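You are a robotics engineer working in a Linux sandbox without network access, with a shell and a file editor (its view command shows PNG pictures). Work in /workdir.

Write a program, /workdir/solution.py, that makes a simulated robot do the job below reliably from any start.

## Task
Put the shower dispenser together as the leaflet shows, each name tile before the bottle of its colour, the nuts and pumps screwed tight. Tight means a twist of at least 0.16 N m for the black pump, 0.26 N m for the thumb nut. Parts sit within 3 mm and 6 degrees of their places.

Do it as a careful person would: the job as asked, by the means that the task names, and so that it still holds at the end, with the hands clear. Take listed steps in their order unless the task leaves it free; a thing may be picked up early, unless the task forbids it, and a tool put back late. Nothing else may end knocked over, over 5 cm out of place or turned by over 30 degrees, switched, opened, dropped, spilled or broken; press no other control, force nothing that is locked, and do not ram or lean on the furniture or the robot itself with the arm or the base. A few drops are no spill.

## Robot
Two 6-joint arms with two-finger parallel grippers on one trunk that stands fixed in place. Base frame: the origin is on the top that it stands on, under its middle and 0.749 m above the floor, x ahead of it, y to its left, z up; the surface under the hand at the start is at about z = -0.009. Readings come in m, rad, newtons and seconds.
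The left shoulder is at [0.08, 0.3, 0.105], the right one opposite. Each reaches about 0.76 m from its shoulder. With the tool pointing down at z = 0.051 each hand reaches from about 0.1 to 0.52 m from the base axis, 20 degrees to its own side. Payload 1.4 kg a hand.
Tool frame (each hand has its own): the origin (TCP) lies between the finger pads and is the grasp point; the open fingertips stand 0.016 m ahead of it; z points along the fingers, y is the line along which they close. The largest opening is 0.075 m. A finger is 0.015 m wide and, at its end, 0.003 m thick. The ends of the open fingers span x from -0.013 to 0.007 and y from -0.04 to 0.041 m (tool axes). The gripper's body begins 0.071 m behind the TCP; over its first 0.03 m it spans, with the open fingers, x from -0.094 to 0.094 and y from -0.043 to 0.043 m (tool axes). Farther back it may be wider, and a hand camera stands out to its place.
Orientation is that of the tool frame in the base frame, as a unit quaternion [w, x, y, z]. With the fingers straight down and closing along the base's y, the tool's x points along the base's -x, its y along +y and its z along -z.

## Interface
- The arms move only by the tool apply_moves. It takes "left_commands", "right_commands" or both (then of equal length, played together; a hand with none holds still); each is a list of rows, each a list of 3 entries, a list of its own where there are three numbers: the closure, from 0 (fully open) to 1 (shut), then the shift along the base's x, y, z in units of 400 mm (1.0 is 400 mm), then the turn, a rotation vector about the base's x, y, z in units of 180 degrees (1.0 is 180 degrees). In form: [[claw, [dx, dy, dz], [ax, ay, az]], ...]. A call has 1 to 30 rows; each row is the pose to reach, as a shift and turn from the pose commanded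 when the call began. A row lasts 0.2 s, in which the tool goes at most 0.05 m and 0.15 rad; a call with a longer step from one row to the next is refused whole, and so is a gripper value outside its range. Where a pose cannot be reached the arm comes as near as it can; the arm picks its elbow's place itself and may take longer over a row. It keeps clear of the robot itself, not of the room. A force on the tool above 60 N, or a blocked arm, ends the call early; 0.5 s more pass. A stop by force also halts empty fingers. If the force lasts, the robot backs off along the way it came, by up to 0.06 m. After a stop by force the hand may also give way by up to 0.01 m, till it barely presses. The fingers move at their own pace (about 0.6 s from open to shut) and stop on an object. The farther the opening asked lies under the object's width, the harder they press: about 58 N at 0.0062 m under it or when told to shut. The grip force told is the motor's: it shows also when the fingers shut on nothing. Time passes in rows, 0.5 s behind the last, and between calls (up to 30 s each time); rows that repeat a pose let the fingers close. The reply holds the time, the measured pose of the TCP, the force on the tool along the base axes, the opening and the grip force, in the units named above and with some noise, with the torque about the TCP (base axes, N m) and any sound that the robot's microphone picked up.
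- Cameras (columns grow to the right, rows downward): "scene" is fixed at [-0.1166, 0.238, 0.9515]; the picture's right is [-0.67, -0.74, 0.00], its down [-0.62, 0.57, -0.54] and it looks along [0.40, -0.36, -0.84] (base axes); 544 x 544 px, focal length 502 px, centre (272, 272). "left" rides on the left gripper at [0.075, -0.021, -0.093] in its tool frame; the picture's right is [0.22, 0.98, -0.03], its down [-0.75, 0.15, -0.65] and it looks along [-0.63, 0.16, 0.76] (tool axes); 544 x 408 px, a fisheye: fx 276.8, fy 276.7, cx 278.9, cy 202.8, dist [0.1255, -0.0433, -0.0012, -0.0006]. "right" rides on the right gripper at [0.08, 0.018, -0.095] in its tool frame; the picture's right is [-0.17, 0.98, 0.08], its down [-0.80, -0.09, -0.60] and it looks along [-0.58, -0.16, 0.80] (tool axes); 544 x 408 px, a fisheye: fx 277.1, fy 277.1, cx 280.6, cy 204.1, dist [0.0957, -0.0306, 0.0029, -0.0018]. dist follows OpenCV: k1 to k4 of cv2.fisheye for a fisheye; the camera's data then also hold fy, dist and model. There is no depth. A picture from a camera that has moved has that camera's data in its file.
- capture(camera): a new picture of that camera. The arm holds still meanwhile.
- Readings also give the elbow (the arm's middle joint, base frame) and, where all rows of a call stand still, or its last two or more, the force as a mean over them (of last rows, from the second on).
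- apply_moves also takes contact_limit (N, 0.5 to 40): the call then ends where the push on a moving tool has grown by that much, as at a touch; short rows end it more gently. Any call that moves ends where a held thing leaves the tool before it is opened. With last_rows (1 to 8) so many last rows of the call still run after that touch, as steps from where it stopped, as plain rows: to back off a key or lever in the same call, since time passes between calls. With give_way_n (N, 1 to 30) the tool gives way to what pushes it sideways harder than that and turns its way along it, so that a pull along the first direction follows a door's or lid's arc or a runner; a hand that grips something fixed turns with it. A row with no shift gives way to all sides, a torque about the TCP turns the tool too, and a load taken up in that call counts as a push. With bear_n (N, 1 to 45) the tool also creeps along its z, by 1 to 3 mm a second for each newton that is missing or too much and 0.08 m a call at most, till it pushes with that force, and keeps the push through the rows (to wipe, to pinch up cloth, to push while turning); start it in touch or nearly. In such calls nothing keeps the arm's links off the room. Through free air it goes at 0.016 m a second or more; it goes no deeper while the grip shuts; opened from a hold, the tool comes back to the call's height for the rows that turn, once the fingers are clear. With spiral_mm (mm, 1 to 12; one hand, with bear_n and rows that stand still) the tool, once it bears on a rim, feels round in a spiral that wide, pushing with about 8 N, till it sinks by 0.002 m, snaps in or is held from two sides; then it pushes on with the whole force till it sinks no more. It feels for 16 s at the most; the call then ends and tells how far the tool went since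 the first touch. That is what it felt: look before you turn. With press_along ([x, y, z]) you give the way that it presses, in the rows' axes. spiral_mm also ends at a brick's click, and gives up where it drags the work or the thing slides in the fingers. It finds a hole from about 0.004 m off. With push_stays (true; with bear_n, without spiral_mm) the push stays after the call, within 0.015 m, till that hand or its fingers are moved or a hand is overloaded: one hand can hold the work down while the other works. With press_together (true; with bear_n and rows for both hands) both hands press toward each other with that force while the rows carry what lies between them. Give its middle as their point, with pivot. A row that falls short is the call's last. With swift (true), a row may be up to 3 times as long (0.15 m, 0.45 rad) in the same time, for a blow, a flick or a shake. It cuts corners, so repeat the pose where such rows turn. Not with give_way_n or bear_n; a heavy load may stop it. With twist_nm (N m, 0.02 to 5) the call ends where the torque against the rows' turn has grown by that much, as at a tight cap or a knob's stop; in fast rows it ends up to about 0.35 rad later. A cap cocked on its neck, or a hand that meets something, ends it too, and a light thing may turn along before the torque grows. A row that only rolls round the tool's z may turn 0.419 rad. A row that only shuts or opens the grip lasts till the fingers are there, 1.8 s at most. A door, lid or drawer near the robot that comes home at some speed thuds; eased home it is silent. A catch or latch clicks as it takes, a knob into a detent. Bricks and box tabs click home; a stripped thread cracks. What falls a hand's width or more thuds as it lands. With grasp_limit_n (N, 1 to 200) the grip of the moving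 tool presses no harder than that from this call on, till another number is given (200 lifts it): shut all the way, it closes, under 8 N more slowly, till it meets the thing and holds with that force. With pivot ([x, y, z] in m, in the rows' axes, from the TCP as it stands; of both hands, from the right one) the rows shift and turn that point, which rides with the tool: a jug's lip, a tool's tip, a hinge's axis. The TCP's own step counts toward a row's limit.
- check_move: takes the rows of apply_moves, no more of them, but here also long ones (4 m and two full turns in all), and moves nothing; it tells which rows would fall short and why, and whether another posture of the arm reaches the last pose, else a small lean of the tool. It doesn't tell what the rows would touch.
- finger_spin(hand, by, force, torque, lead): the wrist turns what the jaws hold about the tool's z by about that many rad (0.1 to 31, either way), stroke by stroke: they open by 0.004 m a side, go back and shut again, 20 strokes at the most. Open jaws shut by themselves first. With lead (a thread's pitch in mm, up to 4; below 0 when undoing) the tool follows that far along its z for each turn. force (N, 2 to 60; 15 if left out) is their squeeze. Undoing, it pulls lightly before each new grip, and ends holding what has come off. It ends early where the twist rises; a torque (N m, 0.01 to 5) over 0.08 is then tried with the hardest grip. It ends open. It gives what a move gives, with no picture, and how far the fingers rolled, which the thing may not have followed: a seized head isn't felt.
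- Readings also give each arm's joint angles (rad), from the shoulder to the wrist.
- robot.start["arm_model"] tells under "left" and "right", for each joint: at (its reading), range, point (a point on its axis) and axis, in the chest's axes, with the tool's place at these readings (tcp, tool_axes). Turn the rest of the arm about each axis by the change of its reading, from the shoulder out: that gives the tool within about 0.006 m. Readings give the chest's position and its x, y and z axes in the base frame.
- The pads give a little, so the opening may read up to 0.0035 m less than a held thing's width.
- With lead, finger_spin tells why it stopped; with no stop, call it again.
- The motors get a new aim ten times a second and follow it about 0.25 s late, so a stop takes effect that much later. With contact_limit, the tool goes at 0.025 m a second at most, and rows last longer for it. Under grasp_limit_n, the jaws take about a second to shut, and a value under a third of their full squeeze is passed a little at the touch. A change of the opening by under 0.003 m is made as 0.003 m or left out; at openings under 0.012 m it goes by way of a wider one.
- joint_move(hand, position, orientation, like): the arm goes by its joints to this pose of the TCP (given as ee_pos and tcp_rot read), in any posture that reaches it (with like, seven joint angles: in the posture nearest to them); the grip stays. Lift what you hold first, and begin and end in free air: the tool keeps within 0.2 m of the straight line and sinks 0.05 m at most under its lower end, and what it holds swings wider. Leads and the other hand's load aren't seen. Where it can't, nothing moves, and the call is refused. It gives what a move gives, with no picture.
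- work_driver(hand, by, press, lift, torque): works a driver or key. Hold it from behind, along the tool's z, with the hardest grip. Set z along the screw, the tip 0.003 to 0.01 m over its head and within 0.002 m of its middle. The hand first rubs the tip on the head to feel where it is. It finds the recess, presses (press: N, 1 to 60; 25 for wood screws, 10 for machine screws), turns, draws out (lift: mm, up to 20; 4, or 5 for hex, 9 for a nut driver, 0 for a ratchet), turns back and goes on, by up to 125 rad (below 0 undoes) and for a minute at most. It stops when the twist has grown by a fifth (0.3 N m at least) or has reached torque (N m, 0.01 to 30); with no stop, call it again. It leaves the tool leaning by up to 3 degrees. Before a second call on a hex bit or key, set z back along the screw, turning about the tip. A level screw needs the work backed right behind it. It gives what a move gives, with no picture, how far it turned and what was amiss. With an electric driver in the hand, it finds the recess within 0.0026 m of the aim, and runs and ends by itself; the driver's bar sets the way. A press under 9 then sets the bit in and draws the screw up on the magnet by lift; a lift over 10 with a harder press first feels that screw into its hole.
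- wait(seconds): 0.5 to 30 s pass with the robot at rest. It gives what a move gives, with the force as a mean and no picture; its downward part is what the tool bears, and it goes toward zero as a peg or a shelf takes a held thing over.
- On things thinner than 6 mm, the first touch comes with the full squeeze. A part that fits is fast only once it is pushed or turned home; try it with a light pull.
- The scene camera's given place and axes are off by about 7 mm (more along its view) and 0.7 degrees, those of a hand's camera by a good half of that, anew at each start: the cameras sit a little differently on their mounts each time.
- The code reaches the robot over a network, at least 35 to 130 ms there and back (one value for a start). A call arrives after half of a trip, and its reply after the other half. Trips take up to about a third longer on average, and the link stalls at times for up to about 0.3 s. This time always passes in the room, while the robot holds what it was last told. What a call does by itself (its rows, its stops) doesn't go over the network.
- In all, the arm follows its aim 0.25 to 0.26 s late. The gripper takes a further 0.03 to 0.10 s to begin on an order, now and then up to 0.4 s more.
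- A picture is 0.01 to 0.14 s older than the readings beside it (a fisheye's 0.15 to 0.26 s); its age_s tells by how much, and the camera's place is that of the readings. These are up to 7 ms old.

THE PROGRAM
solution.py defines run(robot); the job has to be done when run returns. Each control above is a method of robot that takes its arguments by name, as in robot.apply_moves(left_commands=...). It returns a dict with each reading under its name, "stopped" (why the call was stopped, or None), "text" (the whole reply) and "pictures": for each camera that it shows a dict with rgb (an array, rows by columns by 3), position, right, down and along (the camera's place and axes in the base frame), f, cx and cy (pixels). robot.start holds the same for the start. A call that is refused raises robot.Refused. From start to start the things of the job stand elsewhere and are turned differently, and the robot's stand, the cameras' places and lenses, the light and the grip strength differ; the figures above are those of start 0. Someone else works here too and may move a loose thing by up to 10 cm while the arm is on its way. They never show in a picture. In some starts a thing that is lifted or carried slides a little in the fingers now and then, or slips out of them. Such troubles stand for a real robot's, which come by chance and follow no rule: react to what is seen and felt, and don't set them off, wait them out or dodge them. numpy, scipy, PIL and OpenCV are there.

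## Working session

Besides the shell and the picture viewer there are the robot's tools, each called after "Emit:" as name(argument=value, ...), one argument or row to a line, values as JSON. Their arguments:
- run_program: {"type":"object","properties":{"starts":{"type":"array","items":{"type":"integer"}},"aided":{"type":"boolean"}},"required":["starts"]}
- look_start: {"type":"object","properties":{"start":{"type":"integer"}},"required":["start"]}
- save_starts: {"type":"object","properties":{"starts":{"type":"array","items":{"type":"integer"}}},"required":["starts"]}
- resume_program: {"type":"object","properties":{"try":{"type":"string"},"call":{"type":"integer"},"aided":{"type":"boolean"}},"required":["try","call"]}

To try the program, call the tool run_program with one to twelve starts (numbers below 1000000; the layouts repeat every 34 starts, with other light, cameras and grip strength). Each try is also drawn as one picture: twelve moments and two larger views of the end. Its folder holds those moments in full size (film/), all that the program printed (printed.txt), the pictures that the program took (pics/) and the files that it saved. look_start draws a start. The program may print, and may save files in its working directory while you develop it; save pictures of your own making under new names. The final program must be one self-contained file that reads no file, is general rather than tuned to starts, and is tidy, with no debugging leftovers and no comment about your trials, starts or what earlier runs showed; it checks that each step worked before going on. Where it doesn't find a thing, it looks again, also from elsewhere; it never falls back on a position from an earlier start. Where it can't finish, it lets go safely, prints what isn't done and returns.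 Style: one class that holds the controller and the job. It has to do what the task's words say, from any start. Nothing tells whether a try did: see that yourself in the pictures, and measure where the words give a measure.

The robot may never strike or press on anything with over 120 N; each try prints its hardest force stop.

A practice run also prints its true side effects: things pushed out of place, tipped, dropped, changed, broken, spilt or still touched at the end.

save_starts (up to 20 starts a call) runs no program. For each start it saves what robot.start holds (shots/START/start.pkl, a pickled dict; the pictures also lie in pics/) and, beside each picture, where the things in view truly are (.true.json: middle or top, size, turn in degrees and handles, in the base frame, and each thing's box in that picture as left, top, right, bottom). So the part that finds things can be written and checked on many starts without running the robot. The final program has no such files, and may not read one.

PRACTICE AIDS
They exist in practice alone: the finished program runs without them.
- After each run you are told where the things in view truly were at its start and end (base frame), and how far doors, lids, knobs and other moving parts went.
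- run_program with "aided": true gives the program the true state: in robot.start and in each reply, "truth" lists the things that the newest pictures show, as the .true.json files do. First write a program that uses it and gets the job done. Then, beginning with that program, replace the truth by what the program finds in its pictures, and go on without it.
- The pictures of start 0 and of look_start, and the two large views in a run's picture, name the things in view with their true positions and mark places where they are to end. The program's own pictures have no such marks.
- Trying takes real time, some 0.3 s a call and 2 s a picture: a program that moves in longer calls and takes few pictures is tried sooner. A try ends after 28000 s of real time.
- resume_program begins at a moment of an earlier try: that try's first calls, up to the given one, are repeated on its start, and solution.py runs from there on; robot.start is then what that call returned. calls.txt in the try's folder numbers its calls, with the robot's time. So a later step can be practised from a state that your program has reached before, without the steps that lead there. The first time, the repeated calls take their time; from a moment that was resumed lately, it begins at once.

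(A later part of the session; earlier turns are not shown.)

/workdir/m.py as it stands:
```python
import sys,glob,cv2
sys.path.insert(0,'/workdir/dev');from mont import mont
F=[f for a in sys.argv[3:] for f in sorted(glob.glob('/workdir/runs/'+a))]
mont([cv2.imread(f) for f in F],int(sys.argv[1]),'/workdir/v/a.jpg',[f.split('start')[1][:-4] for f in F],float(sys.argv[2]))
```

```bash
cd /workdir && cat src/60_seeing.py
```

```text
    # ------------------------------------------------------------ seeing

    def look(self, arm):
        """A picture from the hand's camera, with the camera's true pose."""
        view = make_view(self.robot.capture(camera=arm.name)["pictures"][arm.name])
        view.arm, view.opening, view.reading, view.pose = arm, arm.opening, arm.reading, arm.tool @ arm.camera
        view.terms = error_terms(arm.reading, arm.heading)
        view.free, view.blockers = free_mask(view), [hand_of(self.other(arm))]
        return view

    def viewpoint(self, arm, point, distance, dislike, blockers):
        """Cost and joint angles of a good place to see the point from; dislike rates the directions from it."""
        around, tilt, far, roll, up, aside = self.random.uniform(
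            (-np.pi, 0.1, 0.85, -np.pi, -0.45, -0.4), (np.pi, 1.3, 1.6, np.pi, -0.15, 0.4), (2500, 6)).T
        cameras = (shift(*point) @ turn("z", around) @ turn("y", tilt + np.pi) @ shift(z=-far * distance)
                   @ turn("z", roll) @ turn("x", up) @ turn("y", aside))
        q = joint_angles(arm.base, cameras @ invert(arm.camera))
        cost = far + dislike(unit(cameras[:, :3, 3] - point)) + 0.1 * length(q - arm.q)
        for thing in blockers:
            cost += 2 * hidden_by(thing.shape, thing.pose, point, cameras[:, :3, 3], 0.003)
        fit = np.flatnonzero((self.room(arm, q) > 0) & (np.abs(q[:, 0]) < 1.7))
        fit = fit[self.clearances(arm, q[fit], self.things).min(1) > 0.03]
        return min(((cost[n], arm, q[n]) for n in fit), key=lambda option: option[0], default=(np.inf, arm, PARKED))

    def look_at(self, point, distance, count, excepted=None, arms=None):
        """Pictures of the point from different sides."""
        views = []

        def dislike(ways):
            return (np.arccos(ways[:, 2]) - 0.5) ** 2 + sum(
                np.maximum(0.7 - length(ways - unit(view.pose[:3, 3] - point)), 0) for view in views)

        for _ in range(count):
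            options = [self.viewpoint(arm, point, distance, dislike, self.besides(excepted))
                       for arm in arms or self.arms]
            _, arm, q = min(options, key=lambda option: option[0] + 0.4 * self.parked(option[1]))
            with contextlib.suppress(RuntimeError):
                self.travel(arm, q)
                views.append(self.look(arm))
        return views

    def survey(self, views):
        """Add pictures of the table from high up, from all postures that the walls allow and that are new."""
        for arm in self.arms:
            for q in (np.r_[swing, posture] for posture, swings in SURVEY for swing in swings):
                options = q + arm.trim[:6] - np.outer(np.arange(0, 0.6, 0.1), [arm.side, 0, 0, 0, 0, 0])
                for q in options[self.clearances(arm, options, self.things).min(1) > 0.025][:1]:
                    if all(view.arm is not arm or length(view.reading - q) > 0.3 for view in views):
                        self.travel(arm, q)
                        if arm.opening > 0.016:
                            self.open_to(arm, 0.013)
                        views.append(self.look(arm))

    def refit(self, views, thing, reaches=(0.006, 0.004, 0.003)):
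        """Correct the pose of a thing that lies loose, and say what share of its outline is there.

        A single view changes the pose only a little, unless it shows clearly that the thing has moved.
        """
        blockers = self.besides(thing)
        views = best_views(views, thing, blockers)
        if len(views) > 1:
            spread = flat(reaches[0], 0.15, 0.003 if thing.kind in ("pump", "bar", "tile") else 0.001,
                          0.12 if thing.kind == "pump" else 0.005)
            fit = fit_outline(views, thing.shape, thing.pose, spread, reaches, blockers)
            if thing.kind in ("pump", "bottle") and fit.share > 0.25:
                thing.pose = fit.pose
                fit = fit_outline(views, thing.shape, best_roll(views, thing, blockers), spread, reaches, blockers)
        else:
            near, far = (fit_outline(views, thing.shape, thing.pose, spread, reaches, blockers)
                         for spread in (flat(0.002, 0.003), flat(reaches[0], 0.15)))
            fit = far if far.share > near.share + 0.2 else near
        thing.pose = fit.pose
        if thing.kind == "pump" and len(views) > 1:
            return min(fit.share, fit.marked_share)
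        return max(fit.share, (fit.share + fit.marked_share) / 2 * (thing.kind == "bottle"))

    def measure_stand(self, views, stand, reaches):
        """Correct the stand's pose and size, and say what share of its outline is there."""
        blockers = self.besides(stand)
        fit = fit_outline(best_views(views, stand, blockers, 12), stand.shape, stand.pose, flat(0.005, 0.05),
                          reaches, blockers, 0.05)
        stand.pose, stand.shape = fit.pose, make_shape([(stand.shape.solids, stand.shape.edges)], fit.factor)
        return fit.share

    def all_of(self, kind):
        return [thing for thing in self.things if thing.kind == kind]

    def missing(self, kind):
        return STOCK[kind][0] - len(self.all_of(kind))

    def adopt(self, views, kind, poses):
        """Add things of this kind near those of the poses that the views bear out."""
        guesses = [make_thing(kind, pose, self.scale) for pose in poses]
        shares = [self.refit(views, guess) for guess in guesses]
        for share, guess in sorted(zip(shares, guesses), key=lambda pair: -pair[0]):
            core = np.r_[corners_of(guess)[0].mean(0), 0][None, None]
            taken = any(clearance(core, thing)[0] < 0.008 * (thing.kind == kind) for thing in self.things)
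            if share > STOCK[kind][1] and self.missing(kind) and not taken:
                guess.redness = redness_of(best_views(views, guess, self.things), guess, self.things)
                self.things.append(guess)

    def search(self, views, kind, ways=1):
        """Look through the views for what is missing of this kind, lying in its usual way or in more ways."""
        holders = self.all_of("tile holder") * (kind == "tile")
        poses = [holder.pose @ self.scaled(x, 0, 0.006) for holder in holders for x in PLACES]
        if self.missing(kind):
            shape, area = make_thing(kind, None, self.scale).shape, bare_area(self.table, self.things)
            finders = [(likely_poses, 8 * self.missing(kind))] + [(poses_by_darkness, 8)] * (kind == "pump")
            for rest in rests_of(kind, self.scale)[:ways * (ways > 1 or not holders)]:
                poses += [pose for finder, count in finders
                          for pose in finder(views, shape, rest, (0, 2 * np.pi), area, self.things, count)]
            self.adopt(views, kind, poses)

    def scaled(self, x, y, z):
        return shift(x * self.scale, y * self.scale, z * self.scale)

    def find_stand(self, views):
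        """Find the stand, and round it the table and the room that the arms may use."""
        self.things = robot_fixtures(self.arms)
        area = bare_area(None, self.things)
        guesses = [make_thing("stand", pose, scale) for scale in (0.95, 1.05) for pose in likely_poses(
            views, make_thing("stand", None, scale).shape, shift(), FACING, area, self.things, 2)]
        shares = [self.measure_stand(views, guess, (0.012, 0.006, 0.004, 0.003)) for guess in guesses]
        if max(shares) < STOCK["stand"][1]:
            raise RuntimeError("the stand is not to be seen")
        self.stand, self.table = guesses[np.argmax(shares)], make_thing("table", None)
        area = np.hypot(MAP_X[:, None] - self.stand.pose[0, 3], MAP_Y - self.stand.pose[1, 3]) < 0.1
        self.table.pose = likely_poses(views, self.table.shape, shift(), FACING, area, self.things, 1)[0]
        self.things += [self.stand, make_thing("walls", self.table.pose)]

    def recalibrate(self, views):
        calibrate(self.arms, views, (8, 3))
        self.read(self.reply)
        self.measure_stand(views, self.stand, (0.008, 0.004, 0.002, 0.002))
        self.scale = self.stand.shape.radius / make_thing("stand", None).shape.radius

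    def take_stock(self):
        """Calibrate the arms, read the leaflet and find all things."""
        sides = [box((0, side * 1.59, 0), (2, 2, 2), 9) for side in (1, -1)]
        self.things, views = robot_fixtures(self.arms) + [make_thing("walls", shift(), pieces=sides)], []
        for arm in self.arms:
            path = np.array([arm.q, arm.q, arm.q, PARKED])
            path[1:3, 1:4] = (0, 1.3, 1.45), PARKED[1:4]
            self.follow(arm, subdivide(path, 0.04))
        self.survey(views)
        calibrate(self.arms, views, (32, 10))
        self.read(self.reply)
        self.find_stand(views)
        self.survey(views)
        self.recalibrate(views)
        fit = fit_leaflet(views, self.table, self.things)
        leaflet = make_thing("leaflet", fit.pose, fit.factor)
        self.order = colour_order(best_views(views, leaflet, self.things), leaflet, self.things)
        self.things.append(leaflet)
        for kind in STOCK:
            self.search(views, kind, 1 + (kind == "pump holder"))
        self.things += [make_thing("bar rest", shift(*bar.pose[:2, 3]) @ turn("z", yaw_of(bar.pose)), self.scale)
                        for bar in self.all_of("bar")]
        for arm in self.arms[::-1]:
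            for swing, reach in ((0.3, 0.3), (-0.2, 0.42), (-0.8, 0.42), (-0.9, 0.25)):
                spot = arm.base @ turn("z", swing * arm.side) @ shift(reach, 0, -0.1)
                views += self.look_at(spot[:3, 3], 0.2, 2, arms=[arm])
        self.recalibrate(views)
        for thing in self.besides(self.stand):
            if thing.kind in STOCK:
                thing.shape = make_thing(thing.kind, None, self.scale).shape
                self.refit(views, thing, (0.008, 0.004, 0.003))
        for kind in STOCK:
            self.search(views, kind, 2)

    def loose(self, kind):
        return [thing for thing in self.all_of(kind) if thing.seat is None]

    def fitted(self, *kinds):
        return [thing for thing in self.things if thing.kind in kinds and thing.seat is not None]

    def inspect(self, kind, views):
        """Look closely at the loose parts of this kind whose poses are in doubt, and forget those that aren't there."""
        for part in self.loose(kind):
            if not part.inspected:
                close = self.look_at(centre_of(part), 0.14 + part.shape.radius, 3, part)
                self.refit(close, part, (0.008, 0.005))
                part.inspected = self.refit(close, part, (0.005, 0.003, 0.002)) > STOCK[kind][1] - 0.03
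                if kind == "tile" and part.pose[2, 2] < 0.5:
                    part.pose = name_up(close, part, self.besides(part))
                if not part.inspected:
                    self.things = self.besides(part)
                    views += close

    def locate(self, kind):
        """Make sure where the parts of this kind are; seek missing ones nearby, then from above, then from low down."""
        views = []
        self.inspect(kind, views)
        for stage in range(not views, 5):
            if not self.missing(kind) or (stage and self.loose(kind) and kind in THREADS):
                return
            if stage:
                self.survey(views)
            spots = [centre_of(thing) for thing in self.all_of("pump holder") + [self.stand]] * (stage == 2)
            spots += list(self.random.uniform((0.05, -0.65, 0), (0.6, 0.65, 0), (8 * (stage > 2), 3)))
            for spot in spots:
                views += self.look_at(spot * [1, 1, 0] + 0.02 * Z, 0.27, 5 if stage == 2 else 2)
            self.search(views, kind, 2)
            self.inspect(kind, views)
        if self.missing(kind):
            raise RuntimeError("a %s is nowhere to be seen" % kind)

    def fit_stand(self, views, pose, reaches):
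        """The fit of the stand, together with the bottles and the bar in it, near this pose."""
        parts = self.fitted("bottle", "bar")
        shape = make_shape([moved(self.stand.shape, 0 * Z)] + [moved(part.shape, part.seat[:3, 3]) for part in parts])
        level = shift(*pose[:2, 3]) @ turn("z", yaw_of(pose))
        return fit_outline(views, shape, level, flat(reaches[0] / 3, 2 * reaches[0], 0.001, 0.002), reaches,
                           self.besides(self.stand, *parts))

    def see_stand(self, views, alone=True):
        """The stand's pose as the views show it; in the end by its outline alone, since the parts in it have play."""
        near, far = (self.fit_stand(views, self.stand.pose, first + (0.006, 0.003, 0.002, 0.001))
                     for first in ((), (0.018, 0.012, 0.008)))
        fit = far if far.share > near.share + 0.15 else near
        if fit.count > 80 and fit.share < 0.2:
            raise RuntimeError("the stand is not where it was")
        return fit_outline(views, self.stand.shape, fit.pose, alone * flat(0.0007, 0.003, 0), (0.002, 0.001),
                           self.besides(self.stand)).pose

    def see_seated(self, views, part, up):
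        """The pose of a part in the stand, within the play that it has there."""
        return fit_outline(views, part.shape, part.pose, flat(0.001, 0, up), (0.002, 0.001), self.besides(part)).pose

    def set_stand(self, pose):
        self.stand.pose = pose
        for part in self.fitted(*SEATS):
            part.pose = pose @ part.seat

    def relocate_stand(self):
        """Find the stand again, in case that it has been moved."""
        views, reaches = self.look_at(centre_of(self.stand), 0.3, 4, self.stand), (0.02, 0.012, 0.006, 0.003)
        fit = self.fit_stand(views, self.stand.pose, reaches)
        if fit.share < 0.45:
            self.survey(views)
            others = self.besides(self.stand, *self.fitted(*SEATS))
            poses = likely_poses(views, self.stand.shape, shift(), FACING, bare_area(self.table, others), others, 6)
            fit = max(fit, *(self.fit_stand(views, pose, reaches) for pose in poses), key=lambda fit: fit.share)
        self.set_stand(fit.pose)
```

```bash
cd /workdir && cp -r src data/src_038 && cat dev/harness.py && cat lg.sh && cat data/whole_full.py
```

```text
from core import *
import traceback
class Rec:
    """robot proxy: counts calls, logs them to log.txt, keeps truth"""
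    def __init__(s,r,n=0): s.r=r;s.start=r.start;s.Refused=r.Refused;s.n=n;s.T={};s.f=open('log.txt','a',buffering=1);s.note(r.start);s.clock=0
    def note(s,o):
        for t in o.get('truth') or []:
            for k in list(s.T):
                if k[0]==t['name'] and (t['name'] not in('black pump','thumb nut') or length(np.array(k[1])-t['centre'])<.02):
                    if length(np.array(k[1])-t['centre'])>.004 and any(w in k[0] for w in('holder','rest','leaflet','stand')): s.log('   MOVED',k[0],k[1],t['centre'],'call',s.n)
                    del s.T[k]
        for t in o.get('truth') or []: s.T[t['name'],tuple(t['centre'])]=t
        if 'truth' in o: s.now=o['truth']
    def log(s,*a): print(*a,file=s.f)
    def __getattr__(s,k):
        def f(**kw):
            if os.path.exists('/workdir/STOP'): raise SystemExit
            s.n+=1
            try: o=getattr(s.r,k)(**kw)
            except s.Refused as e: s.log('   #%d REFUSED'%s.n,k,e);raise
            s.note(o);s.clock=o.get('clock',s.clock)
            x=[l for l in o.get('text','').split('\n') if l and not l.startswith(('left_','right_','clock','chest','left joints','right joints'))]
            x=[l for l in x if k!='capture' and not (l.startswith('Ran ') and len(l)<22) and 'joints allow' not in l and 'torque grew' not in l]
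            if x: s.log('   #%d'%s.n,k,' | '.join(x)[:400])
            F=max(length(np.array(o.get(a+'_contact_force',[0.]))) for a in('left','right'))
            if F>14: s.log('   FORCE %.0f call %d'%(F,s.n))
            return o
        return f
def fmt(g): return '[%s | %s]'%(' '.join('%.1f'%x for x in g[:3]*1e3),' '.join('%.1f'%x for x in g[3:]/DEG))
class Job(DispenserAssembly):
    quick=False
    def log(s,*a): s.robot.log('%d t%.0f'%(s.robot.n,s.robot.clock),*a)
    def save(s,tag,extra=None):
        r=s.robot;s.robot=None;s.reply={k:v for k,v in s.reply.items() if k!='pictures'};s.extra=extra
        pickle.dump((s,r.n,r.T),open('ck_%04d_%s.pkl'%(r.n,tag),'wb'));s.robot=r;s.extra=None
    def shot(s,view,things,tag):
        im=gam(cv2.resize(np.ascontiguousarray(view.rgb[...,::-1]),None,fx=1.5,fy=1.5,interpolation=cv2.INTER_CUBIC))
        for th in things:
            t=outline(view,th.shape,th.pose,s.besides(th))
            for p,a in zip(t.pixels,agreement(t)): cv2.circle(im,tuple(np.round((1.5*p+.25)*4).astype(int)),4,(0,int(255*a),int(255*(1-a))),-1,cv2.LINE_AA,2)
        cv2.imwrite('o_%04d_%s.jpg'%(s.robot.n,tag),im)
    def off(s,th):
        T=[t for t in getattr(s.robot,'now',[]) if KEY[th.kind] in t['name']]
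        if not T: return ''
        t=min(T,key=lambda t:length(centre_of(th)[:2]-t['centre'][:2]));return 'true off %.0f tilt %.0f/%.0f'%(1e3*length(centre_of(th)[:2]-t['centre'][:2]),t['tilt'],np.arccos(min(th.pose[2,2],1))/DEG)
    def refit(s,views,thing,*a,**k):
        p=thing.pose;r=super().refit(views,thing,*a,**k)
        if 0<len(views)<4:
            s.log('refit%d'%len(views),thing.kind,'%.2f'%r,fmt(gap(p,thing.pose)),s.off(thing))
            for i,v in enumerate(views):
                if len(views)==1 or r<.5: s.shot(v,[thing],'refit%d'%i)
        return r
    def see_held(s,arm,views,*a):
        p=arm.part.pose;r=super().see_held(arm,views,*a);T=invert(arm.tool);s.log('held %.2f'%r,fmt(gap(T@p,T@arm.part.pose)))
        for v,tag in zip(views,('held','side')): s.shot(v,[t for t in s.things if t is s.stand or t.seat is not None or t is arm.part],tag)
        return r
    def fit_stand(s,views,*a):
        r=super().fit_stand(views,*a)
        if a[1][0]==.018: return r
        s.log('stand%d %.2f n%d'%(len(views),r.share,r.count),fmt(gap(s.stand.pose,r.pose)),'z %.1f'%(r.pose[2,3]*1e3))
        if r.share<.3 and r.count>60: p=s.stand.pose;s.set_stand(r.pose);s.shot(views[0],[t for t in s.things if t is s.stand or t.seat is not None],'stand');s.set_stand(p)
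        return r
    def settle(s,arm,goal,tolerance=.001,point=0*Z,*a):
        n=s.robot.n;P=shift(*point);g=gap(goal@P,arm.tool@P);super().settle(arm,goal,tolerance,point,*a);s.log('settle',s.robot.n-n,fmt(g),'->',fmt(gap(goal@P,arm.tool@P)))
    def send(s,arm,aims,**k):
        q=arm.q;r=super().send(arm,aims,**k);who=sys._getframe(1).f_code.co_name
        if who=='follow': who=sys._getframe(2).f_code.co_name
        if who in('settle','dip','glide'): pickle.dump((who,arm.name,arm.part.kind if arm.part else '',q,np.array(aims[-2]),np.array(aims[-1]),arm.q,s.sag(arm,q),s.robot.n),open('pulses.pkl','ab'))
        return r
    def over(s,arm,seat,tag,fresh=True):
        if fresh and s.robot.T: s.look(arm)
        s.log(tag,fmt(gap(seat,invert(s.stand.pose)@arm.part.pose)),s.truth(KEY[arm.part.kind],seat))
    def sight(s,arm,seat,*a):
        h=s.height_over(arm,seat)
        super().sight(arm,seat,*a);s.over(arm,seat,'OVER kin %.1f'%(h*1e3),False)
    def hover(s,*a): s.pecks+=1;super().hover(*a)
    pecks=0
    def peck(s,arm,seat,mouth,*a):
        s.pecks=0;r=super().peck(arm,seat,mouth,*a);s.log('PECK',arm.part.kind,'mouth %.1f'%(mouth*1e3),s.pecks,r);return r
    def insert(s,arm,*a):
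        r=super().insert(arm,*a)
        if not r: s.log('RETRY',arm.part.kind)
        return r
    def take(s,m,*a):
        s.log('take' if hasattr(m,'angle') else 'TAKE',m.part.kind,m.arm.name,'cost %.1f lean %.0f w%.0f'%(m.cost,np.arctan2(m.grip[2,0],-m.grip[2,2])/DEG,m.width*1e3),m.part.pose[:3,3],'angle %.0f'%(m.angle/DEG) if hasattr(m,'angle') else 'spot %s'%m.spot[:2,3] if m.spot is not None else '')
        if not hasattr(m,'angle'): s.save('take',m)
        super().take(m,*a);s.log('width %.1f of %.1f'%(m.arm.opening*1e3,m.width*1e3))
    def stroke(s,m):
        r=super().stroke(m);s.log('stroke',m.part.kind,'%.2f'%(m.part.turned/2/np.pi),'RESISTED'*r,s.truth(KEY[m.part.kind],m.part.seat));return r
    def screw(s,part):
        if s.quick and part.kind=='nut':
            m=s.plan_stroke(part);s.stroke(m);s.stroke(m);part.tight=True;return
        super().screw(part);s.log('TIGHT',part.kind,'%.2f'%(part.turned/2/np.pi))
    def confirm(s,part):
        seat=part.seat
        try: super().confirm(part)
        finally: s.log('SEATED' if part.seat is not None else 'UNSEATED',s.truth(KEY[part.kind],seat),'want foot %.0f'%(1e3*(seat[2,3]+part.shape.low[2])))
    patience=3;mishaps=0
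    def complete(s,kind):
        s.mishaps=0
        try: super().complete(kind)
        except (TimeoutError,RuntimeError):
            s.log('GIVEUP',kind)
            if kind in('bottle','bar'): raise RuntimeError('gave up')
            s.free_hands()
    def relocate_stand(s):
        s.mishaps+=1
        if s.mishaps>=s.patience: raise TimeoutError
        super().relocate_stand()
    def advance(s,kind):
        try: super().advance(kind)
        except Exception as e: s.log('MISHAP',kind,e,'@',' '.join(f.name for f in traceback.extract_tb(e.__traceback__) if f.filename.endswith('sol.py')));s.save('mishap');raise
    def free_hands(s):
        try: super().free_hands()
        except Exception as e: s.log('MISHAP free',e);s.save('mishap');raise
    def search(s,views,kind,*a):
        n=s.missing(kind);super().search(views,kind,*a)
        if n and (s.missing(kind) or s.stocked): s.log('SEARCH',kind,len(views),'missing',n,'->',s.missing(kind))
        if n and s.stocked: s.save('search',views)
    stocked=False
    def take_stock(s):
        super().take_stock();s.stocked=True;s.save('stock');s.log('STOCK s=%.3f cpu %.0f'%(s.scale,time.process_time()),s.order,report(s,list(s.robot.T.values())) if s.robot.T else '')
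    def run(s):
        try: super().run()
        finally: s.log('END cpu %.0f'%time.process_time(),{k:s.left_to_do(k) for k in SEATS if s.left_to_do(k)});s.save('end')
    def truth(s,name,seat):
        """true pose in the true stand's frame (mm), relative to the seat"""
        T=list(s.robot.T.values());st=[t for t in T if 'stand' in t['name']];N=[t for t in getattr(s.robot,'now',[]) if name in t['name']]
        if not st or not N: return ''
        st=st[0];S=invert(shift(*st['centre'][:2],st['foot_top_z'][0])@turn('z',st['yaw']*DEG)@shift(*seat[:2,3]));P=lambda t:apply(S,np.array([t['centre']]))[0,:2]
        t=min(N,key=lambda t:length(P(t)));return '%s (%.0f %.0f) foot %.0f yaw %.0f tilt %.0f'%(t['name'].replace('name ',''),*P(t)*1e3,1e3*(t['foot_top_z'][0]-st['foot_top_z'][0]),t['yaw']-st['yaw'],t['tilt'])
def load(ck): return pickle.load(open(sorted(glob.glob('/workdir/runs/'+ck))[0],'rb'))
def begin(robot,ck=None):
    if ck is None: return Job(Rec(robot))
    j,n,T=load(ck);j.robot=Rec(robot,n);j.robot.T=T
    return j
# lg.sh RUN_startK [from-call] [to-call] [exclude-regex]
awk -v a=${2:-0} -v b=${3:-99999} '{ if ($1+0>0) n=$1+0; if (n>=a && n<=b) print }' /workdir/runs/$1/log.txt | grep -v "${4:-zzzz}" | sed 's/out of reach, approached as far as the arm can//; s/-0\.0\b/0/g; s/\b0\.0\b/0/g' | cut -c1-150
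import sys
sys.path.insert(0,'/workdir/dev')
from harness import *
def run(robot):
    j=begin(robot);j.run()
```

```bash
cd /workdir && ./lg.sh 038_start1 1330 1440; echo; ./lg.sh 038_start6 1480 1700
```

```text
1332 t2952 stand1 0.62 n269 [1.3 -0.2 1.2 | -0.2 0.3 -0.1] z 0.7
1332 t2952 held 0.77 [0.3 0.9 -0.9 | -1.1 1.5 -0.8]
1332 t2952 OVER kin 23.1 [-0.4 -4.0 22.5 | -1.5 0.4 1.5] orange tile (-1 -3) foot 38 yaw 180 tilt 1
1333 t2954 settle 1 [-4.7 3.0 3.5 | 2.1 2.1 1.5] -> [-0.4 -1.4 0.9 | 2.4 1.6 0.7]
1334 t2954 stand1 0.64 n266 [0.3 -0.6 0.2 | 0.1 -0.1 0.2] z 0.8
1334 t2954 held 0.79 [0.2 -0.1 -0.5 | 0.2 1.3 -0.3]
1334 t2954 OVER kin 19.9 [2.9 0.3 19.8 | -2.4 0.4 0.6] orange tile (2 1) foot 35 yaw 180 tilt 0
1343 t2967 settle 9 [-0.5 -1.8 4.2 | 1.4 2.7 0.6] -> [0.2 -0.6 2.0 | 2.1 2.5 1.0]
1348 t2976 stand1 0.64 n278 [0.5 0.5 -0.3 | 0.1 0 0.1] z 0.6
1348 t2976 held 0.80 [0.2 0 -0.2 | 0.2 0.9 0.1]
1348 t2976 OVER kin 22.2 [2.0 -0.5 22.3 | -1.0 -0.2 -0.3] orange tile (1 0) foot 38 yaw 179 tilt 2
1357 t2989 settle 9 [-1.5 -1.1 6.7 | 0.7 1.4 -0.3] -> [-0.8 -1.2 0.2 | 0.5 1.1 0.6]
1360 t2994 stand1 0.69 n211 [-0.8 -0.7 0.2 | -0.1 -0.1 -0.3] z 0.7
1360 t2994 held 0.72 [0.5 0 -0.2 | 0 1.0 0.1]
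1360 t2994 OVER kin 1.5 [0.4 -1.1 1.4 | -2.5 1.2 0.8] orange tile (0 0) foot 17 yaw 180 tilt 2
1360 t2994 PECK tile mouth 12.2 2 True
1368 t3011 stand2 0.70 n290 [-0.9 -0.3 -1.3 | 0.1 0 0.2] z -0.5
1368 t3011 SEATED orange tile (-1 1) foot 16 yaw 180 tilt 0 want foot 16
1368 t3011 TAKE tile left cost 3.0 lean 35 w47 [0.337 0.394 0.006] 
1373 t3032 refit1 tile 0.64 [-0.7 0.5 -0.1 | 0 0 0] true off 9 tilt 0/1
1373 t3032 settle 0 [0.4 0.9 0.8 | 0.5 -0.2 0] -> [0.4 0.9 0.8 | 0.5 -0.2 0]
1374 t3034 settle 0 [0.6 -0.3 0.7 | 0.3 -0.6 0.1] -> [0.6 -0.3 0.7 | 0.3 -0.6 0.1]
1375 t3036 width 45.8 of 46.6
1384 t3072 stand1 0.67 n163 [-0.4 -0.8 0.3 | -0.1 -0.2 -0.3] z -0.3
1384 t3072 stand1 0.75 n142 [1.8 1.8 -0.8 | 0.1 0.2 -0.3] z -1.0
1384 t3072 held 0.69 [-5.8 0.9 10.7 | -0.4 2.7 -0.1]
1384 t3072 OVER kin 23.8 [-0.3 0.9 11.5 | 2.6 -0.1 -0.1] teal tile (-1 -0) foot 38 yaw 180 tilt 1
1385 t3074 settle 1 [0.8 1.8 -7.5 | 0.6 -2.4 0] -> [-0.1 0 -0.9 | -0.8 -2.3 0.3]
1387 t3074 stand1 0.60 n181 [-0.7 -0.1 0.6 | -0.1 0.1 -0.2] z 0.3
1387 t3074 stand1 0.76 n140 [2.7 1.5 -1.3 | 0.2 0.1 -0.3] z -1.0
1387 t3074 held 0.68 [-0.6 0.6 1.6 | -0.3 0.9 -0.2]
1387 t3074 OVER kin 18.1 [1.9 1.3 15.7 | 3.5 -1.9 0.4] teal tile (1 -1) foot 43 yaw 180 tilt 2
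1396 t3088 settle 9 [1.0 -1.2 0 | -1.8 -3.2 0.4] -> [-0.4 0.5 -1.9 | -1.0 -2.8 0]
1400 t3092 stand1 0.70 n158 [0 0.7 -0.8 | 0.1 0 0] z -0.4
1400 t3092 stand1 0.74 n144 [2.7 1.3 -0.6 | 0 0.2 -0.3] z -1.0
1400 t3092 held 0.66 [-1.0 1.3 0.7 | -1.3 -0.8 -0.2]
1400 t3092 OVER kin 4.0 [3.2 -0.5 3.8 | 2.2 -2.5 -0.6] teal tile (1 -2) foot 32 yaw 180 tilt 1
1400 t3092 PECK tile mouth 12.2 1 True
1409 t3112 stand2 0.63 n211 [1.4 0.3 1.4 | 0.1 0 0] z 0.9
1413 t3118 stand4 0.62 n441 [0 0 0 | 0 0 -0.1] z 0.9
1413 t3118 UNSEATED teal tile (-0 14) foot 28 yaw 180 tilt 90 want foot 16
1413 t3118 MISHAP tile the tile does not sit in its place @ advance fit confirm
1421 t3132 stand4 0.65 n1216 [0 0.1 -0.8 | 0 -0.1 -0.1] z 0.1
1428 t3148 refit3 tile 0.18 [-3.3 3.6 5.4 | -0.1 0.1 1.6] true off 25 tilt 90/2
1428 t3148 refit3 tile 0.30 [-1.8 0.8 1.0 | 0 0.2 -1.5] true off 27 tilt 90/2
1428 t3148 refit3 tile 0.00 [0 0 0 | 0 0 0] true off 151 tilt 0/0
1428 t3148 refit3 tile 0.00 [0 0 0 | 0 0 0] true off 75 tilt 0/0
1428 t3148 refit3 tile 0.00 [0 0 0 | 0 0 0] true off 7 tilt 0/0
1428 t3148 refit3 tile 0.13 [-0.2 -2.4 -0.1 | 0 0 0] true off 104 tilt 0/90
1428 t3148 refit3 tile 0.11 [-5.1 1.8 -0.7 | 0 0 3.4] true off 271 tilt 90/90
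1428 t3148 refit3 tile 0.28 [5.2 2.9 5.6 | 0.1 0 1.7] true off 110 tilt 90/90
1428 t3148 refit3 tile 0.08 [-1.0 2.6 -0.5 | 0 0 2.6] true off 272 tilt 90/90
1428 t3148 refit3 tile 0.29 [5.2 2.7 5.1 | 0 0 0.7] true off 109 tilt 90/90
1428 t3148 refit3 tile 0.27 [3.7 0.2 0 | 0 0 0] true off 101 tilt 0/90
1428 t3148 refit3 tile 0.07 [4.2 0.4 -7.9 | 0 0 -12.3] true off 129 tilt 90/90
1428 t3148 refit3 tile 0.28 [6.1 1.1 3.4 | 0.1 0 3.0] true off 112 tilt 90/90
1428 t3148 refit3 tile 0.24 [-2.6 4.5 -8.7 | 0 0 5.0] true off 93 tilt 0/0
1428 t3148 refit3 tile 0.22 [-0.2 1.3 0.1 | 0 0 0] true off 166 tilt 0/0
1428 t3148 refit3 tile 0.25 [-1.9 -5.8 3.0 | 0 0 -9.2] true off 278 tilt 90/0
1428 t3148 refit3 tile 0.04 [1.9 1.5 -1.9 | 0 0 -2.1] true off 250 tilt 90/0
1428 t3148 refit3 tile 0.15 [-0.9 0 0.1 | 0 0 0] true off 206 tilt 90/0
1428 t3148 refit3 tile 0.14 [2.5 5.1 0.3 | 0.1 0 -5.8] true off 168 tilt 90/0
1428 t3148 refit3 tile 0.21 [2.2 -1.5 -0.2 | 0 0 0] true off 228 tilt 0/0
1428 t3148 refit3 tile 0.29 [0.3 1.3 0.1 | 0 0 0] true off 157 tilt 0/0
1428 t3148 SEARCH tile 3 missing 1 -> 1

1480 t3015 width 30.1 of 31.1
1485 t3021 stroke pump 2.16 RESISTED black pump (3 -7) foot 40 yaw 27 tilt 0
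1490 t3033 stand2 0.71 n420 [1.0 0.8 -0.6 | 0.1 -0.1 -1.0] z -1.7
1490 t3033 SEATED black pump (3 -7) foot 40 yaw 27 tilt 0 want foot 40
1490 t3033 TIGHT pump 2.16
1497 t3050 refit3 tile 0.67 [-1.6 0.7 -1.0 | 0 -0.1 1.2] true off 8 tilt 0/0
1497 t3050 refit3 tile 0.73 [0.3 -0.1 0.5 | -0.1 0 -0.3] true off 8 tilt 0/0
1503 t3065 refit3 tile 0.75 [-0.7 -0.2 -2.0 | 0 -0.1 0.6] true off 7 tilt 0/0
1503 t3065 refit3 tile 0.76 [0.1 0.1 0.1 | 0 -0.2 0.1] true off 7 tilt 0/0
1509 t3075 refit3 tile 0.63 [-0.2 0.1 -0.9 | 0 0 -1.0] true off 6 tilt 0/0
1509 t3075 refit3 tile 0.69 [0.1 0.2 0.7 | -0.1 0 0.4] true off 6 tilt 0/0
1509 t3075 TAKE tile left cost 3.9 lean 25 w46 [0.172 0.468 0.005] 
1512 t3079 refit1 tile 0.58 [0.8 -0.4 0 | 0 0 -0.1] true off 7 tilt 0/0
1512 t3079 settle 0 [0.8 0.1 -1.6 | 0 0.3 0.3] -> [0.8 0.1 -1.6 | 0 0.3 0.3]
1513 t3081 settle 0 [0.9 -0.7 -1.2 | -0.1 0.5 0.2] -> [0.9 -0.7 -1.2 | -0.1 0.5 0.2]
1514 t3082 width 45.3 of 46.2
1521 t3105 stand1 0.67 n151 [1.0 -0.5 1.8 | -0.3 0 0.4] z 0.1
1521 t3105 held 0.71 [-0.4 1.6 0.6 | -1.9 0.8 -0.5]
1521 t3105 OVER kin 22.8 [1.1 -2.1 19.9 | 0.5 -2.0 -0.7] teal tile (-1 -3) foot 37 yaw -2 tilt 1
1523 t3108 settle 2 [-2.4 0.2 1.1 | -0.8 -0.3 -0.6] -> [-0.3 0.8 -0.7 | -0.6 -0.9 0]
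1524 t3108 stand1 0.70 n148 [-0.2 -0.1 0 | -0.1 0 0] z 0.1
1524 t3108 held 0.73 [-0.6 0.3 0.8 | -0.3 0.2 -0.2]
1524 t3108 OVER kin 18.1 [0.9 0.2 17.0 | 1.3 -2.1 0] teal tile (-1 -1) foot 35 yaw -1 tilt 0
1533 t3121 settle 9 [0.1 -0.1 1.5 | -1.4 -1.4 0] -> [-0.1 -0.1 -0.3 | -0.8 -1.4 -0.4]
1537 t3127 stand1 0.68 n143 [-0.1 -0.4 0.1 | 0 0 -0.1] z 0.2
1537 t3127 held 0.63 [0.1 -0.6 1.2 | 0.6 1.3 0.4]
1537 t3127 OVER kin 9.2 [-1.4 1.7 8.1 | 3.4 0.1 -0.7] teal tile (-2 -1) foot 27 yaw -2 tilt 2
1539 t3129 stand1 0.67 n149 [-1.2 -1.1 0.3 | -0.1 0 -0.1] z 0.5
1539 t3129 held 0.80 [-7.4 0 -2.8 | -0.1 -12.5 0.1]
1539 t3129 OVER kin 20.8 [1.4 -7.9 20.0 | -12.4 -0.2 0.3] teal tile (1 -1) foot 39 yaw -1 tilt 3
1548 t3141 settle 9 [-8.1 -1.8 4.6 | -0.9 12.5 0.2] -> [0.9 0.1 1.5 | 1.6 6.3 0.5]
1551 t3145 stand1 0.70 n141 [1.0 0.8 -0.6 | -0.1 0 0.3] z -0.1
1551 t3145 held 0.78 [0 0.1 0.9 | -0.2 0.1 0]
1551 t3145 OVER kin 8.9 [-0.1 2.3 8.7 | -5.3 2.3 0.2] teal tile (-1 6) foot 28 yaw -1 tilt 6
1553 t3148 stand1 0.74 n165 [-1.2 0.1 0.3 | 0.2 0 -0.1] z 0.2
1553 t3148 held 0.76 [-0.4 -0.1 0 | 0.3 -0.4 -0.2]
1553 t3148 OVER kin 19.6 [-1.2 0.8 19.3 | -0.6 0 0.3] teal tile (-2 3) foot 40 yaw -1 tilt 10
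1562 t3161 settle 9 [1.2 2.2 3.7 | 0.5 0.7 0.3] -> [0 0.4 -0.3 | 0.5 1.3 0]
1566 t3166 stand1 0.71 n171 [0.4 0.1 -0.4 | 0 0 0] z -0.1
1566 t3166 held 0.78 [-0.2 0.2 0.6 | -0.4 0 0.2]
1566 t3166 OVER kin 6.3 [1.1 3.1 6.2 | 0.3 -0.7 -0.2] teal tile (-1 5) foot 28 yaw -1 tilt 10
1566 t3166 PECK tile mouth 12.0 3 True
1567 t3168 RETRY tile
1572 t3175 stand1 0.70 n177 [0 0 0.6 | -0.1 -0.1 0] z 0.4
1572 t3175 stand1 0.75 n220 [-0.3 1.0 -1.8 | 0.2 -0.1 -0.1] z -1.4
1572 t3175 held 0.74 [-5.9 -1.6 7.9 | 1.4 0.1 0.8]
1572 t3175 OVER kin 24.9 [0.8 3.2 14.5 | 1.0 0.2 0.4] teal tile (0 5) foot 46 yaw 0 tilt 11
1576 t3181 settle 4 [3.0 1.1 -4.4 | 1.5 -0.7 0.4] -> [0.7 0 -0.1 | -0.1 -0.2 -0.1]
1578 t3181 stand1 0.70 n166 [0.1 0.3 -0.2 | 0 0 0] z 0.3
1578 t3181 stand1 0.76 n228 [-0.3 0.9 -1.7 | 0.1 -0.1 -0.1] z -1.4
1578 t3181 held 0.63 [-1.7 -0.9 0.9 | 0.7 -1.2 0.3]
1578 t3181 OVER kin 18.8 [0.9 -0.2 17.2 | -0.8 -0.6 0] teal tile (1 3) foot 51 yaw -1 tilt 10
1585 t3191 settle 7 [-0.2 -0.1 1.7 | -0.1 0.9 0] -> [-0.3 -0.4 0.2 | -0.3 0.6 -0.2]
1589 t3195 stand1 0.70 n170 [-0.1 0.2 0.4 | 0 0 -0.1] z 0.7
1589 t3195 stand1 0.68 n233 [0 0.8 -2.1 | 0.1 -0.1 -0.1] z -1.5
1589 t3195 held 0.62 [0 -1.9 -0.4 | 1.4 -0.4 1.1]
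1589 t3195 OVER kin -0.9 [-5.2 -0.9 -1.1 | -1.3 2.4 -0.2] teal tile (-3 3) foot 32 yaw -1 tilt 10
1589 t3195 PECK tile mouth 12.0 1 True
1589 t3195 RETRY tile
1594 t3201 stand1 0.71 n172 [-0.1 0.1 0 | 0.1 0 -0.1] z 0.6
1594 t3201 stand1 0.76 n243 [-1.0 1.2 -1.5 | 0.2 0 0.2] z -0.9
1594 t3201 held 0.65 [0 -3.3 -1.2 | 2.5 -1.3 1.6]
1594 t3201 OVER kin 23.8 [-8.1 -1.6 24.9 | -2.7 5.4 0] teal tile (-2 2) foot 57 yaw -1 tilt 10
1597 t3206 settle 3 [-2.7 9.5 6.0 | 6.3 3.5 0] -> [0 -0.9 1.1 | 3.4 3.2 1.1]
1599 t3206 stand1 0.72 n161 [0.3 1.0 -0.5 | 0 0 0.1] z 0.2
1599 t3206 stand1 0.77 n230 [-1.1 0.3 -1.1 | 0.2 0 0.1] z -0.9
1599 t3206 held 0.60 [-1.1 -1.8 0.9 | 1.6 -0.5 1.0]
1599 t3206 OVER kin 20.0 [1.5 -0.9 19.1 | -3.1 4.3 1.1] teal tile (7 4) foot 52 yaw 0 tilt 11
1608 t3219 settle 9 [-0.8 -0.8 3.6 | 4.6 3.7 1.1] -> [0.1 -0.3 2.0 | 3.3 3.2 1.4]
1612 t3223 stand1 0.69 n157 [0.3 -0.1 0.3 | 0 0 0.1] z 0.5
1612 t3223 stand1 0.75 n233 [-1.4 0.7 -1.5 | 0.2 0 0] z -1.0
1612 t3223 held 0.68 [0.5 0.9 1.0 | -0.9 1.1 -0.3]
1612 t3223 OVER kin 1.4 [0.9 0.7 0.6 | -1.7 3.2 1.2] teal tile (5 4) foot 34 yaw 0 tilt 11
1612 t3223 PECK tile mouth 12.0 1 True
1620 t3238 stand2 0.59 n336 [-0.6 -1.1 -0.1 | 0.2 -0.1 0] z 0.4
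1624 t3246 stand4 0.52 n713 [0.4 0.9 -0.1 | 0.1 0.5 0.1] z 0.3
1624 t3246 UNSEATED teal tile (-1 -9) foot 28 yaw -4 tilt 90 want foot 16
1624 t3246 MISHAP tile the tile does not sit in its place @ advance fit confirm
1632 t3261 stand4 0.65 n1313 [-0.5 0.6 -1.3 | -0.2 -0.4 -0.4] z -1.0
1638 t3274 refit3 tile 0.20 [3.4 0.8 -6.2 | 0.1 0 -2.7] true off 11 tilt 90/2
1638 t3274 refit3 tile 0.21 [0 -1.0 0.4 | 0.1 0 -0.5] true off 11 tilt 90/2
1638 t3274 refit3 tile 0.67 [-0.1 -2.7 -0.5 | 0 0 0] true off 5 tilt 0/0
1638 t3274 refit3 tile 0.65 [0.2 -3.2 -0.6 | 0 0 0] true off 6 tilt 0/0
1638 t3274 refit3 tile 0.09 [2.8 1.2 0.2 | 0 0 0] true off 80 tilt 0/0
1638 t3274 refit3 tile 0.50 [3.7 1.7 1.6 | 0.1 -0.1 8.5] true off 27 tilt 0/90
1638 t3274 refit3 tile 0.35 [0.9 -8.5 1.0 | -0.1 0.2 3.3] true off 145 tilt 90/90
1638 t3274 refit3 tile 0.35 [3.3 -7.5 2.2 | 0 0.2 1.2] true off 143 tilt 90/90
1638 t3274 refit3 tile 0.39 [-1.5 0.9 1.7 | 0 0 -7.2] true off 121 tilt 90/90
1638 t3274 refit3 tile 0.51 [4.2 -1.4 -3.4 | 0 0 10.1] true off 53 tilt 0/90
1638 t3274 refit3 tile 0.17 [-1.2 3.8 -1.6 | 0 0 5.5] true off 62 tilt 90/90
1638 t3274 refit3 tile 0.38 [-1.7 -3.1 1.3 | 0 0 -9.5] true off 121 tilt 90/90
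1638 t3274 refit3 tile 0.18 [3.1 -6.6 0.8 | 0 0 9.6] true off 47 tilt 90/90
1638 t3274 refit3 tile 0.37 [3.7 0.6 -1.5 | 0 0 -1.4] true off 93 tilt 0/0
1638 t3274 refit3 tile 0.40 [2.2 0.7 0.8 | 0.1 -0.1 -0.8] true off 15 tilt 90/0
1638 t3274 refit3 tile 0.23 [0.5 2.3 -0.3 | 0 0 -4.7] true off 116 tilt 90/0
1638 t3274 refit3 tile 0.24 [-0.4 1.3 -1.4 | -0.1 0.1 -2.0] true off 180 tilt 0/0
1638 t3274 refit3 tile 0.20 [3.0 -0.5 1.6 | 0 -0.1 0.9] true off 196 tilt 0/0
1638 t3274 refit3 tile 0.26 [-1.1 2.7 1.8 | 0.1 -0.1 -6.7] true off 90 tilt 90/0
1638 t3274 refit3 tile 0.23 [0.7 1.0 -0.2 | 0 0 0] true off 310 tilt 90/0
1638 t3274 refit3 tile 0.20 [2.1 -0.3 -3.4 | 0 0 -4.7] true off 174 tilt 90/0
1638 t3274 SEARCH tile 3 missing 1 -> 0
1644 t3294 refit3 tile 0.11 [0.1 5.1 -3.9 | 0 0 2.4] true off 48 tilt 0/90
1644 t3294 refit3 tile 0.08 [-0.2 1.0 -0.2 | 0 0.1 -1.4] true off 47 tilt 0/90
```

```bash
cd /workdir && ls runs/038_start1/o_138* runs/038_start1/o_140* runs/038_start6/o_15* && python m.py 2 1 '038_start1/o_1384*' 
```

```text
runs/038_start1/o_1384_held.jpg
runs/038_start1/o_1384_side.jpg
runs/038_start1/o_1387_held.jpg
runs/038_start1/o_1387_side.jpg
runs/038_start1/o_1400_held.jpg
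runs/038_start1/o_1400_side.jpg
runs/038_start6/o_1512_refit0.jpg
runs/038_start6/o_1521_held.jpg
runs/038_start6/o_1524_held.jpg
runs/038_start6/o_1537_held.jpg
runs/038_start6/o_1539_held.jpg
runs/038_start6/o_1551_held.jpg
runs/038_start6/o_1553_held.jpg
runs/038_start6/o_1566_held.jpg
runs/038_start6/o_1572_held.jpg
runs/038_start6/o_1572_side.jpg
runs/038_start6/o_1578_held.jpg
runs/038_start6/o_1578_side.jpg
runs/038_start6/o_1589_held.jpg
runs/038_start6/o_1589_side.jpg
runs/038_start6/o_1594_held.jpg
runs/038_start6/o_1594_side.jpg
runs/038_start6/o_1599_held.jpg
runs/038_start6/o_1599_side.jpg
```

View /workdir/v/a.jpg

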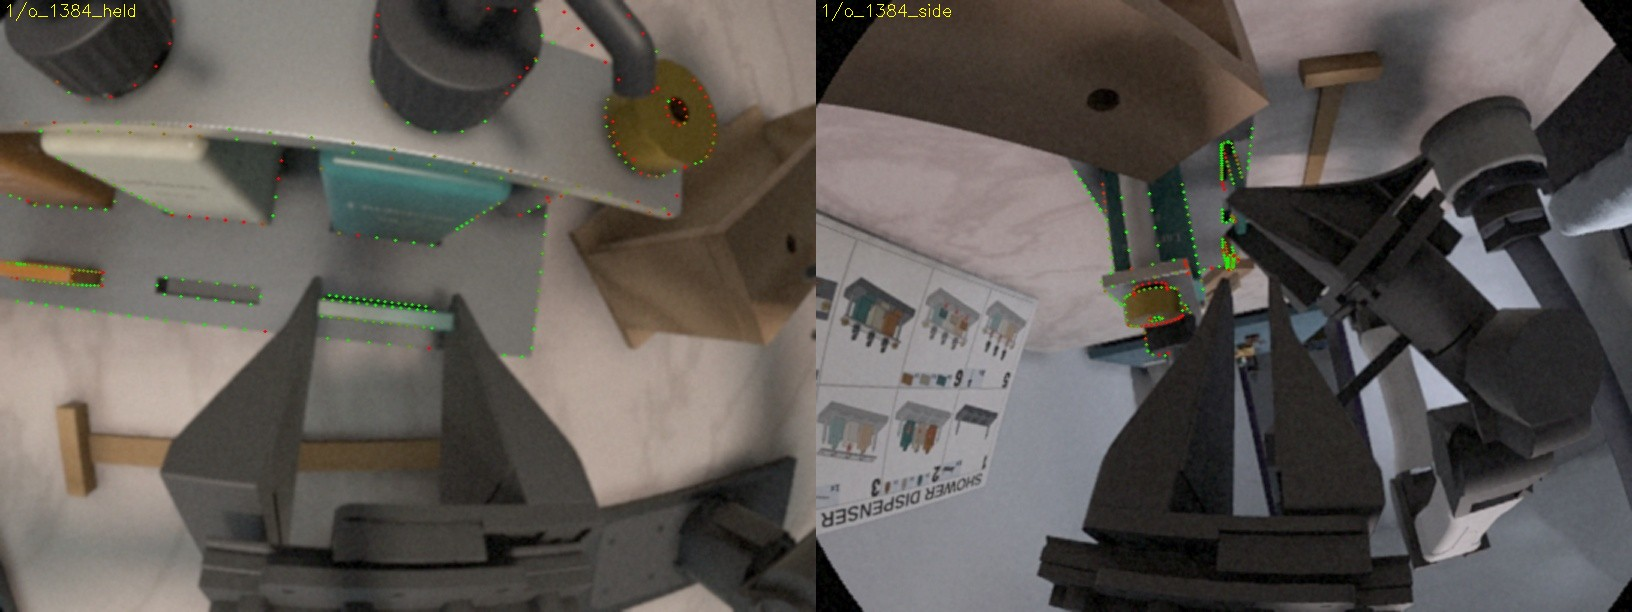

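```bash
cd /workdir && python m.py 3 0.8 '038_start6/o_15[35][179]_held*' '038_start6/o_1572*' '038_start6/o_1566*'
```

```text
(no output)
```

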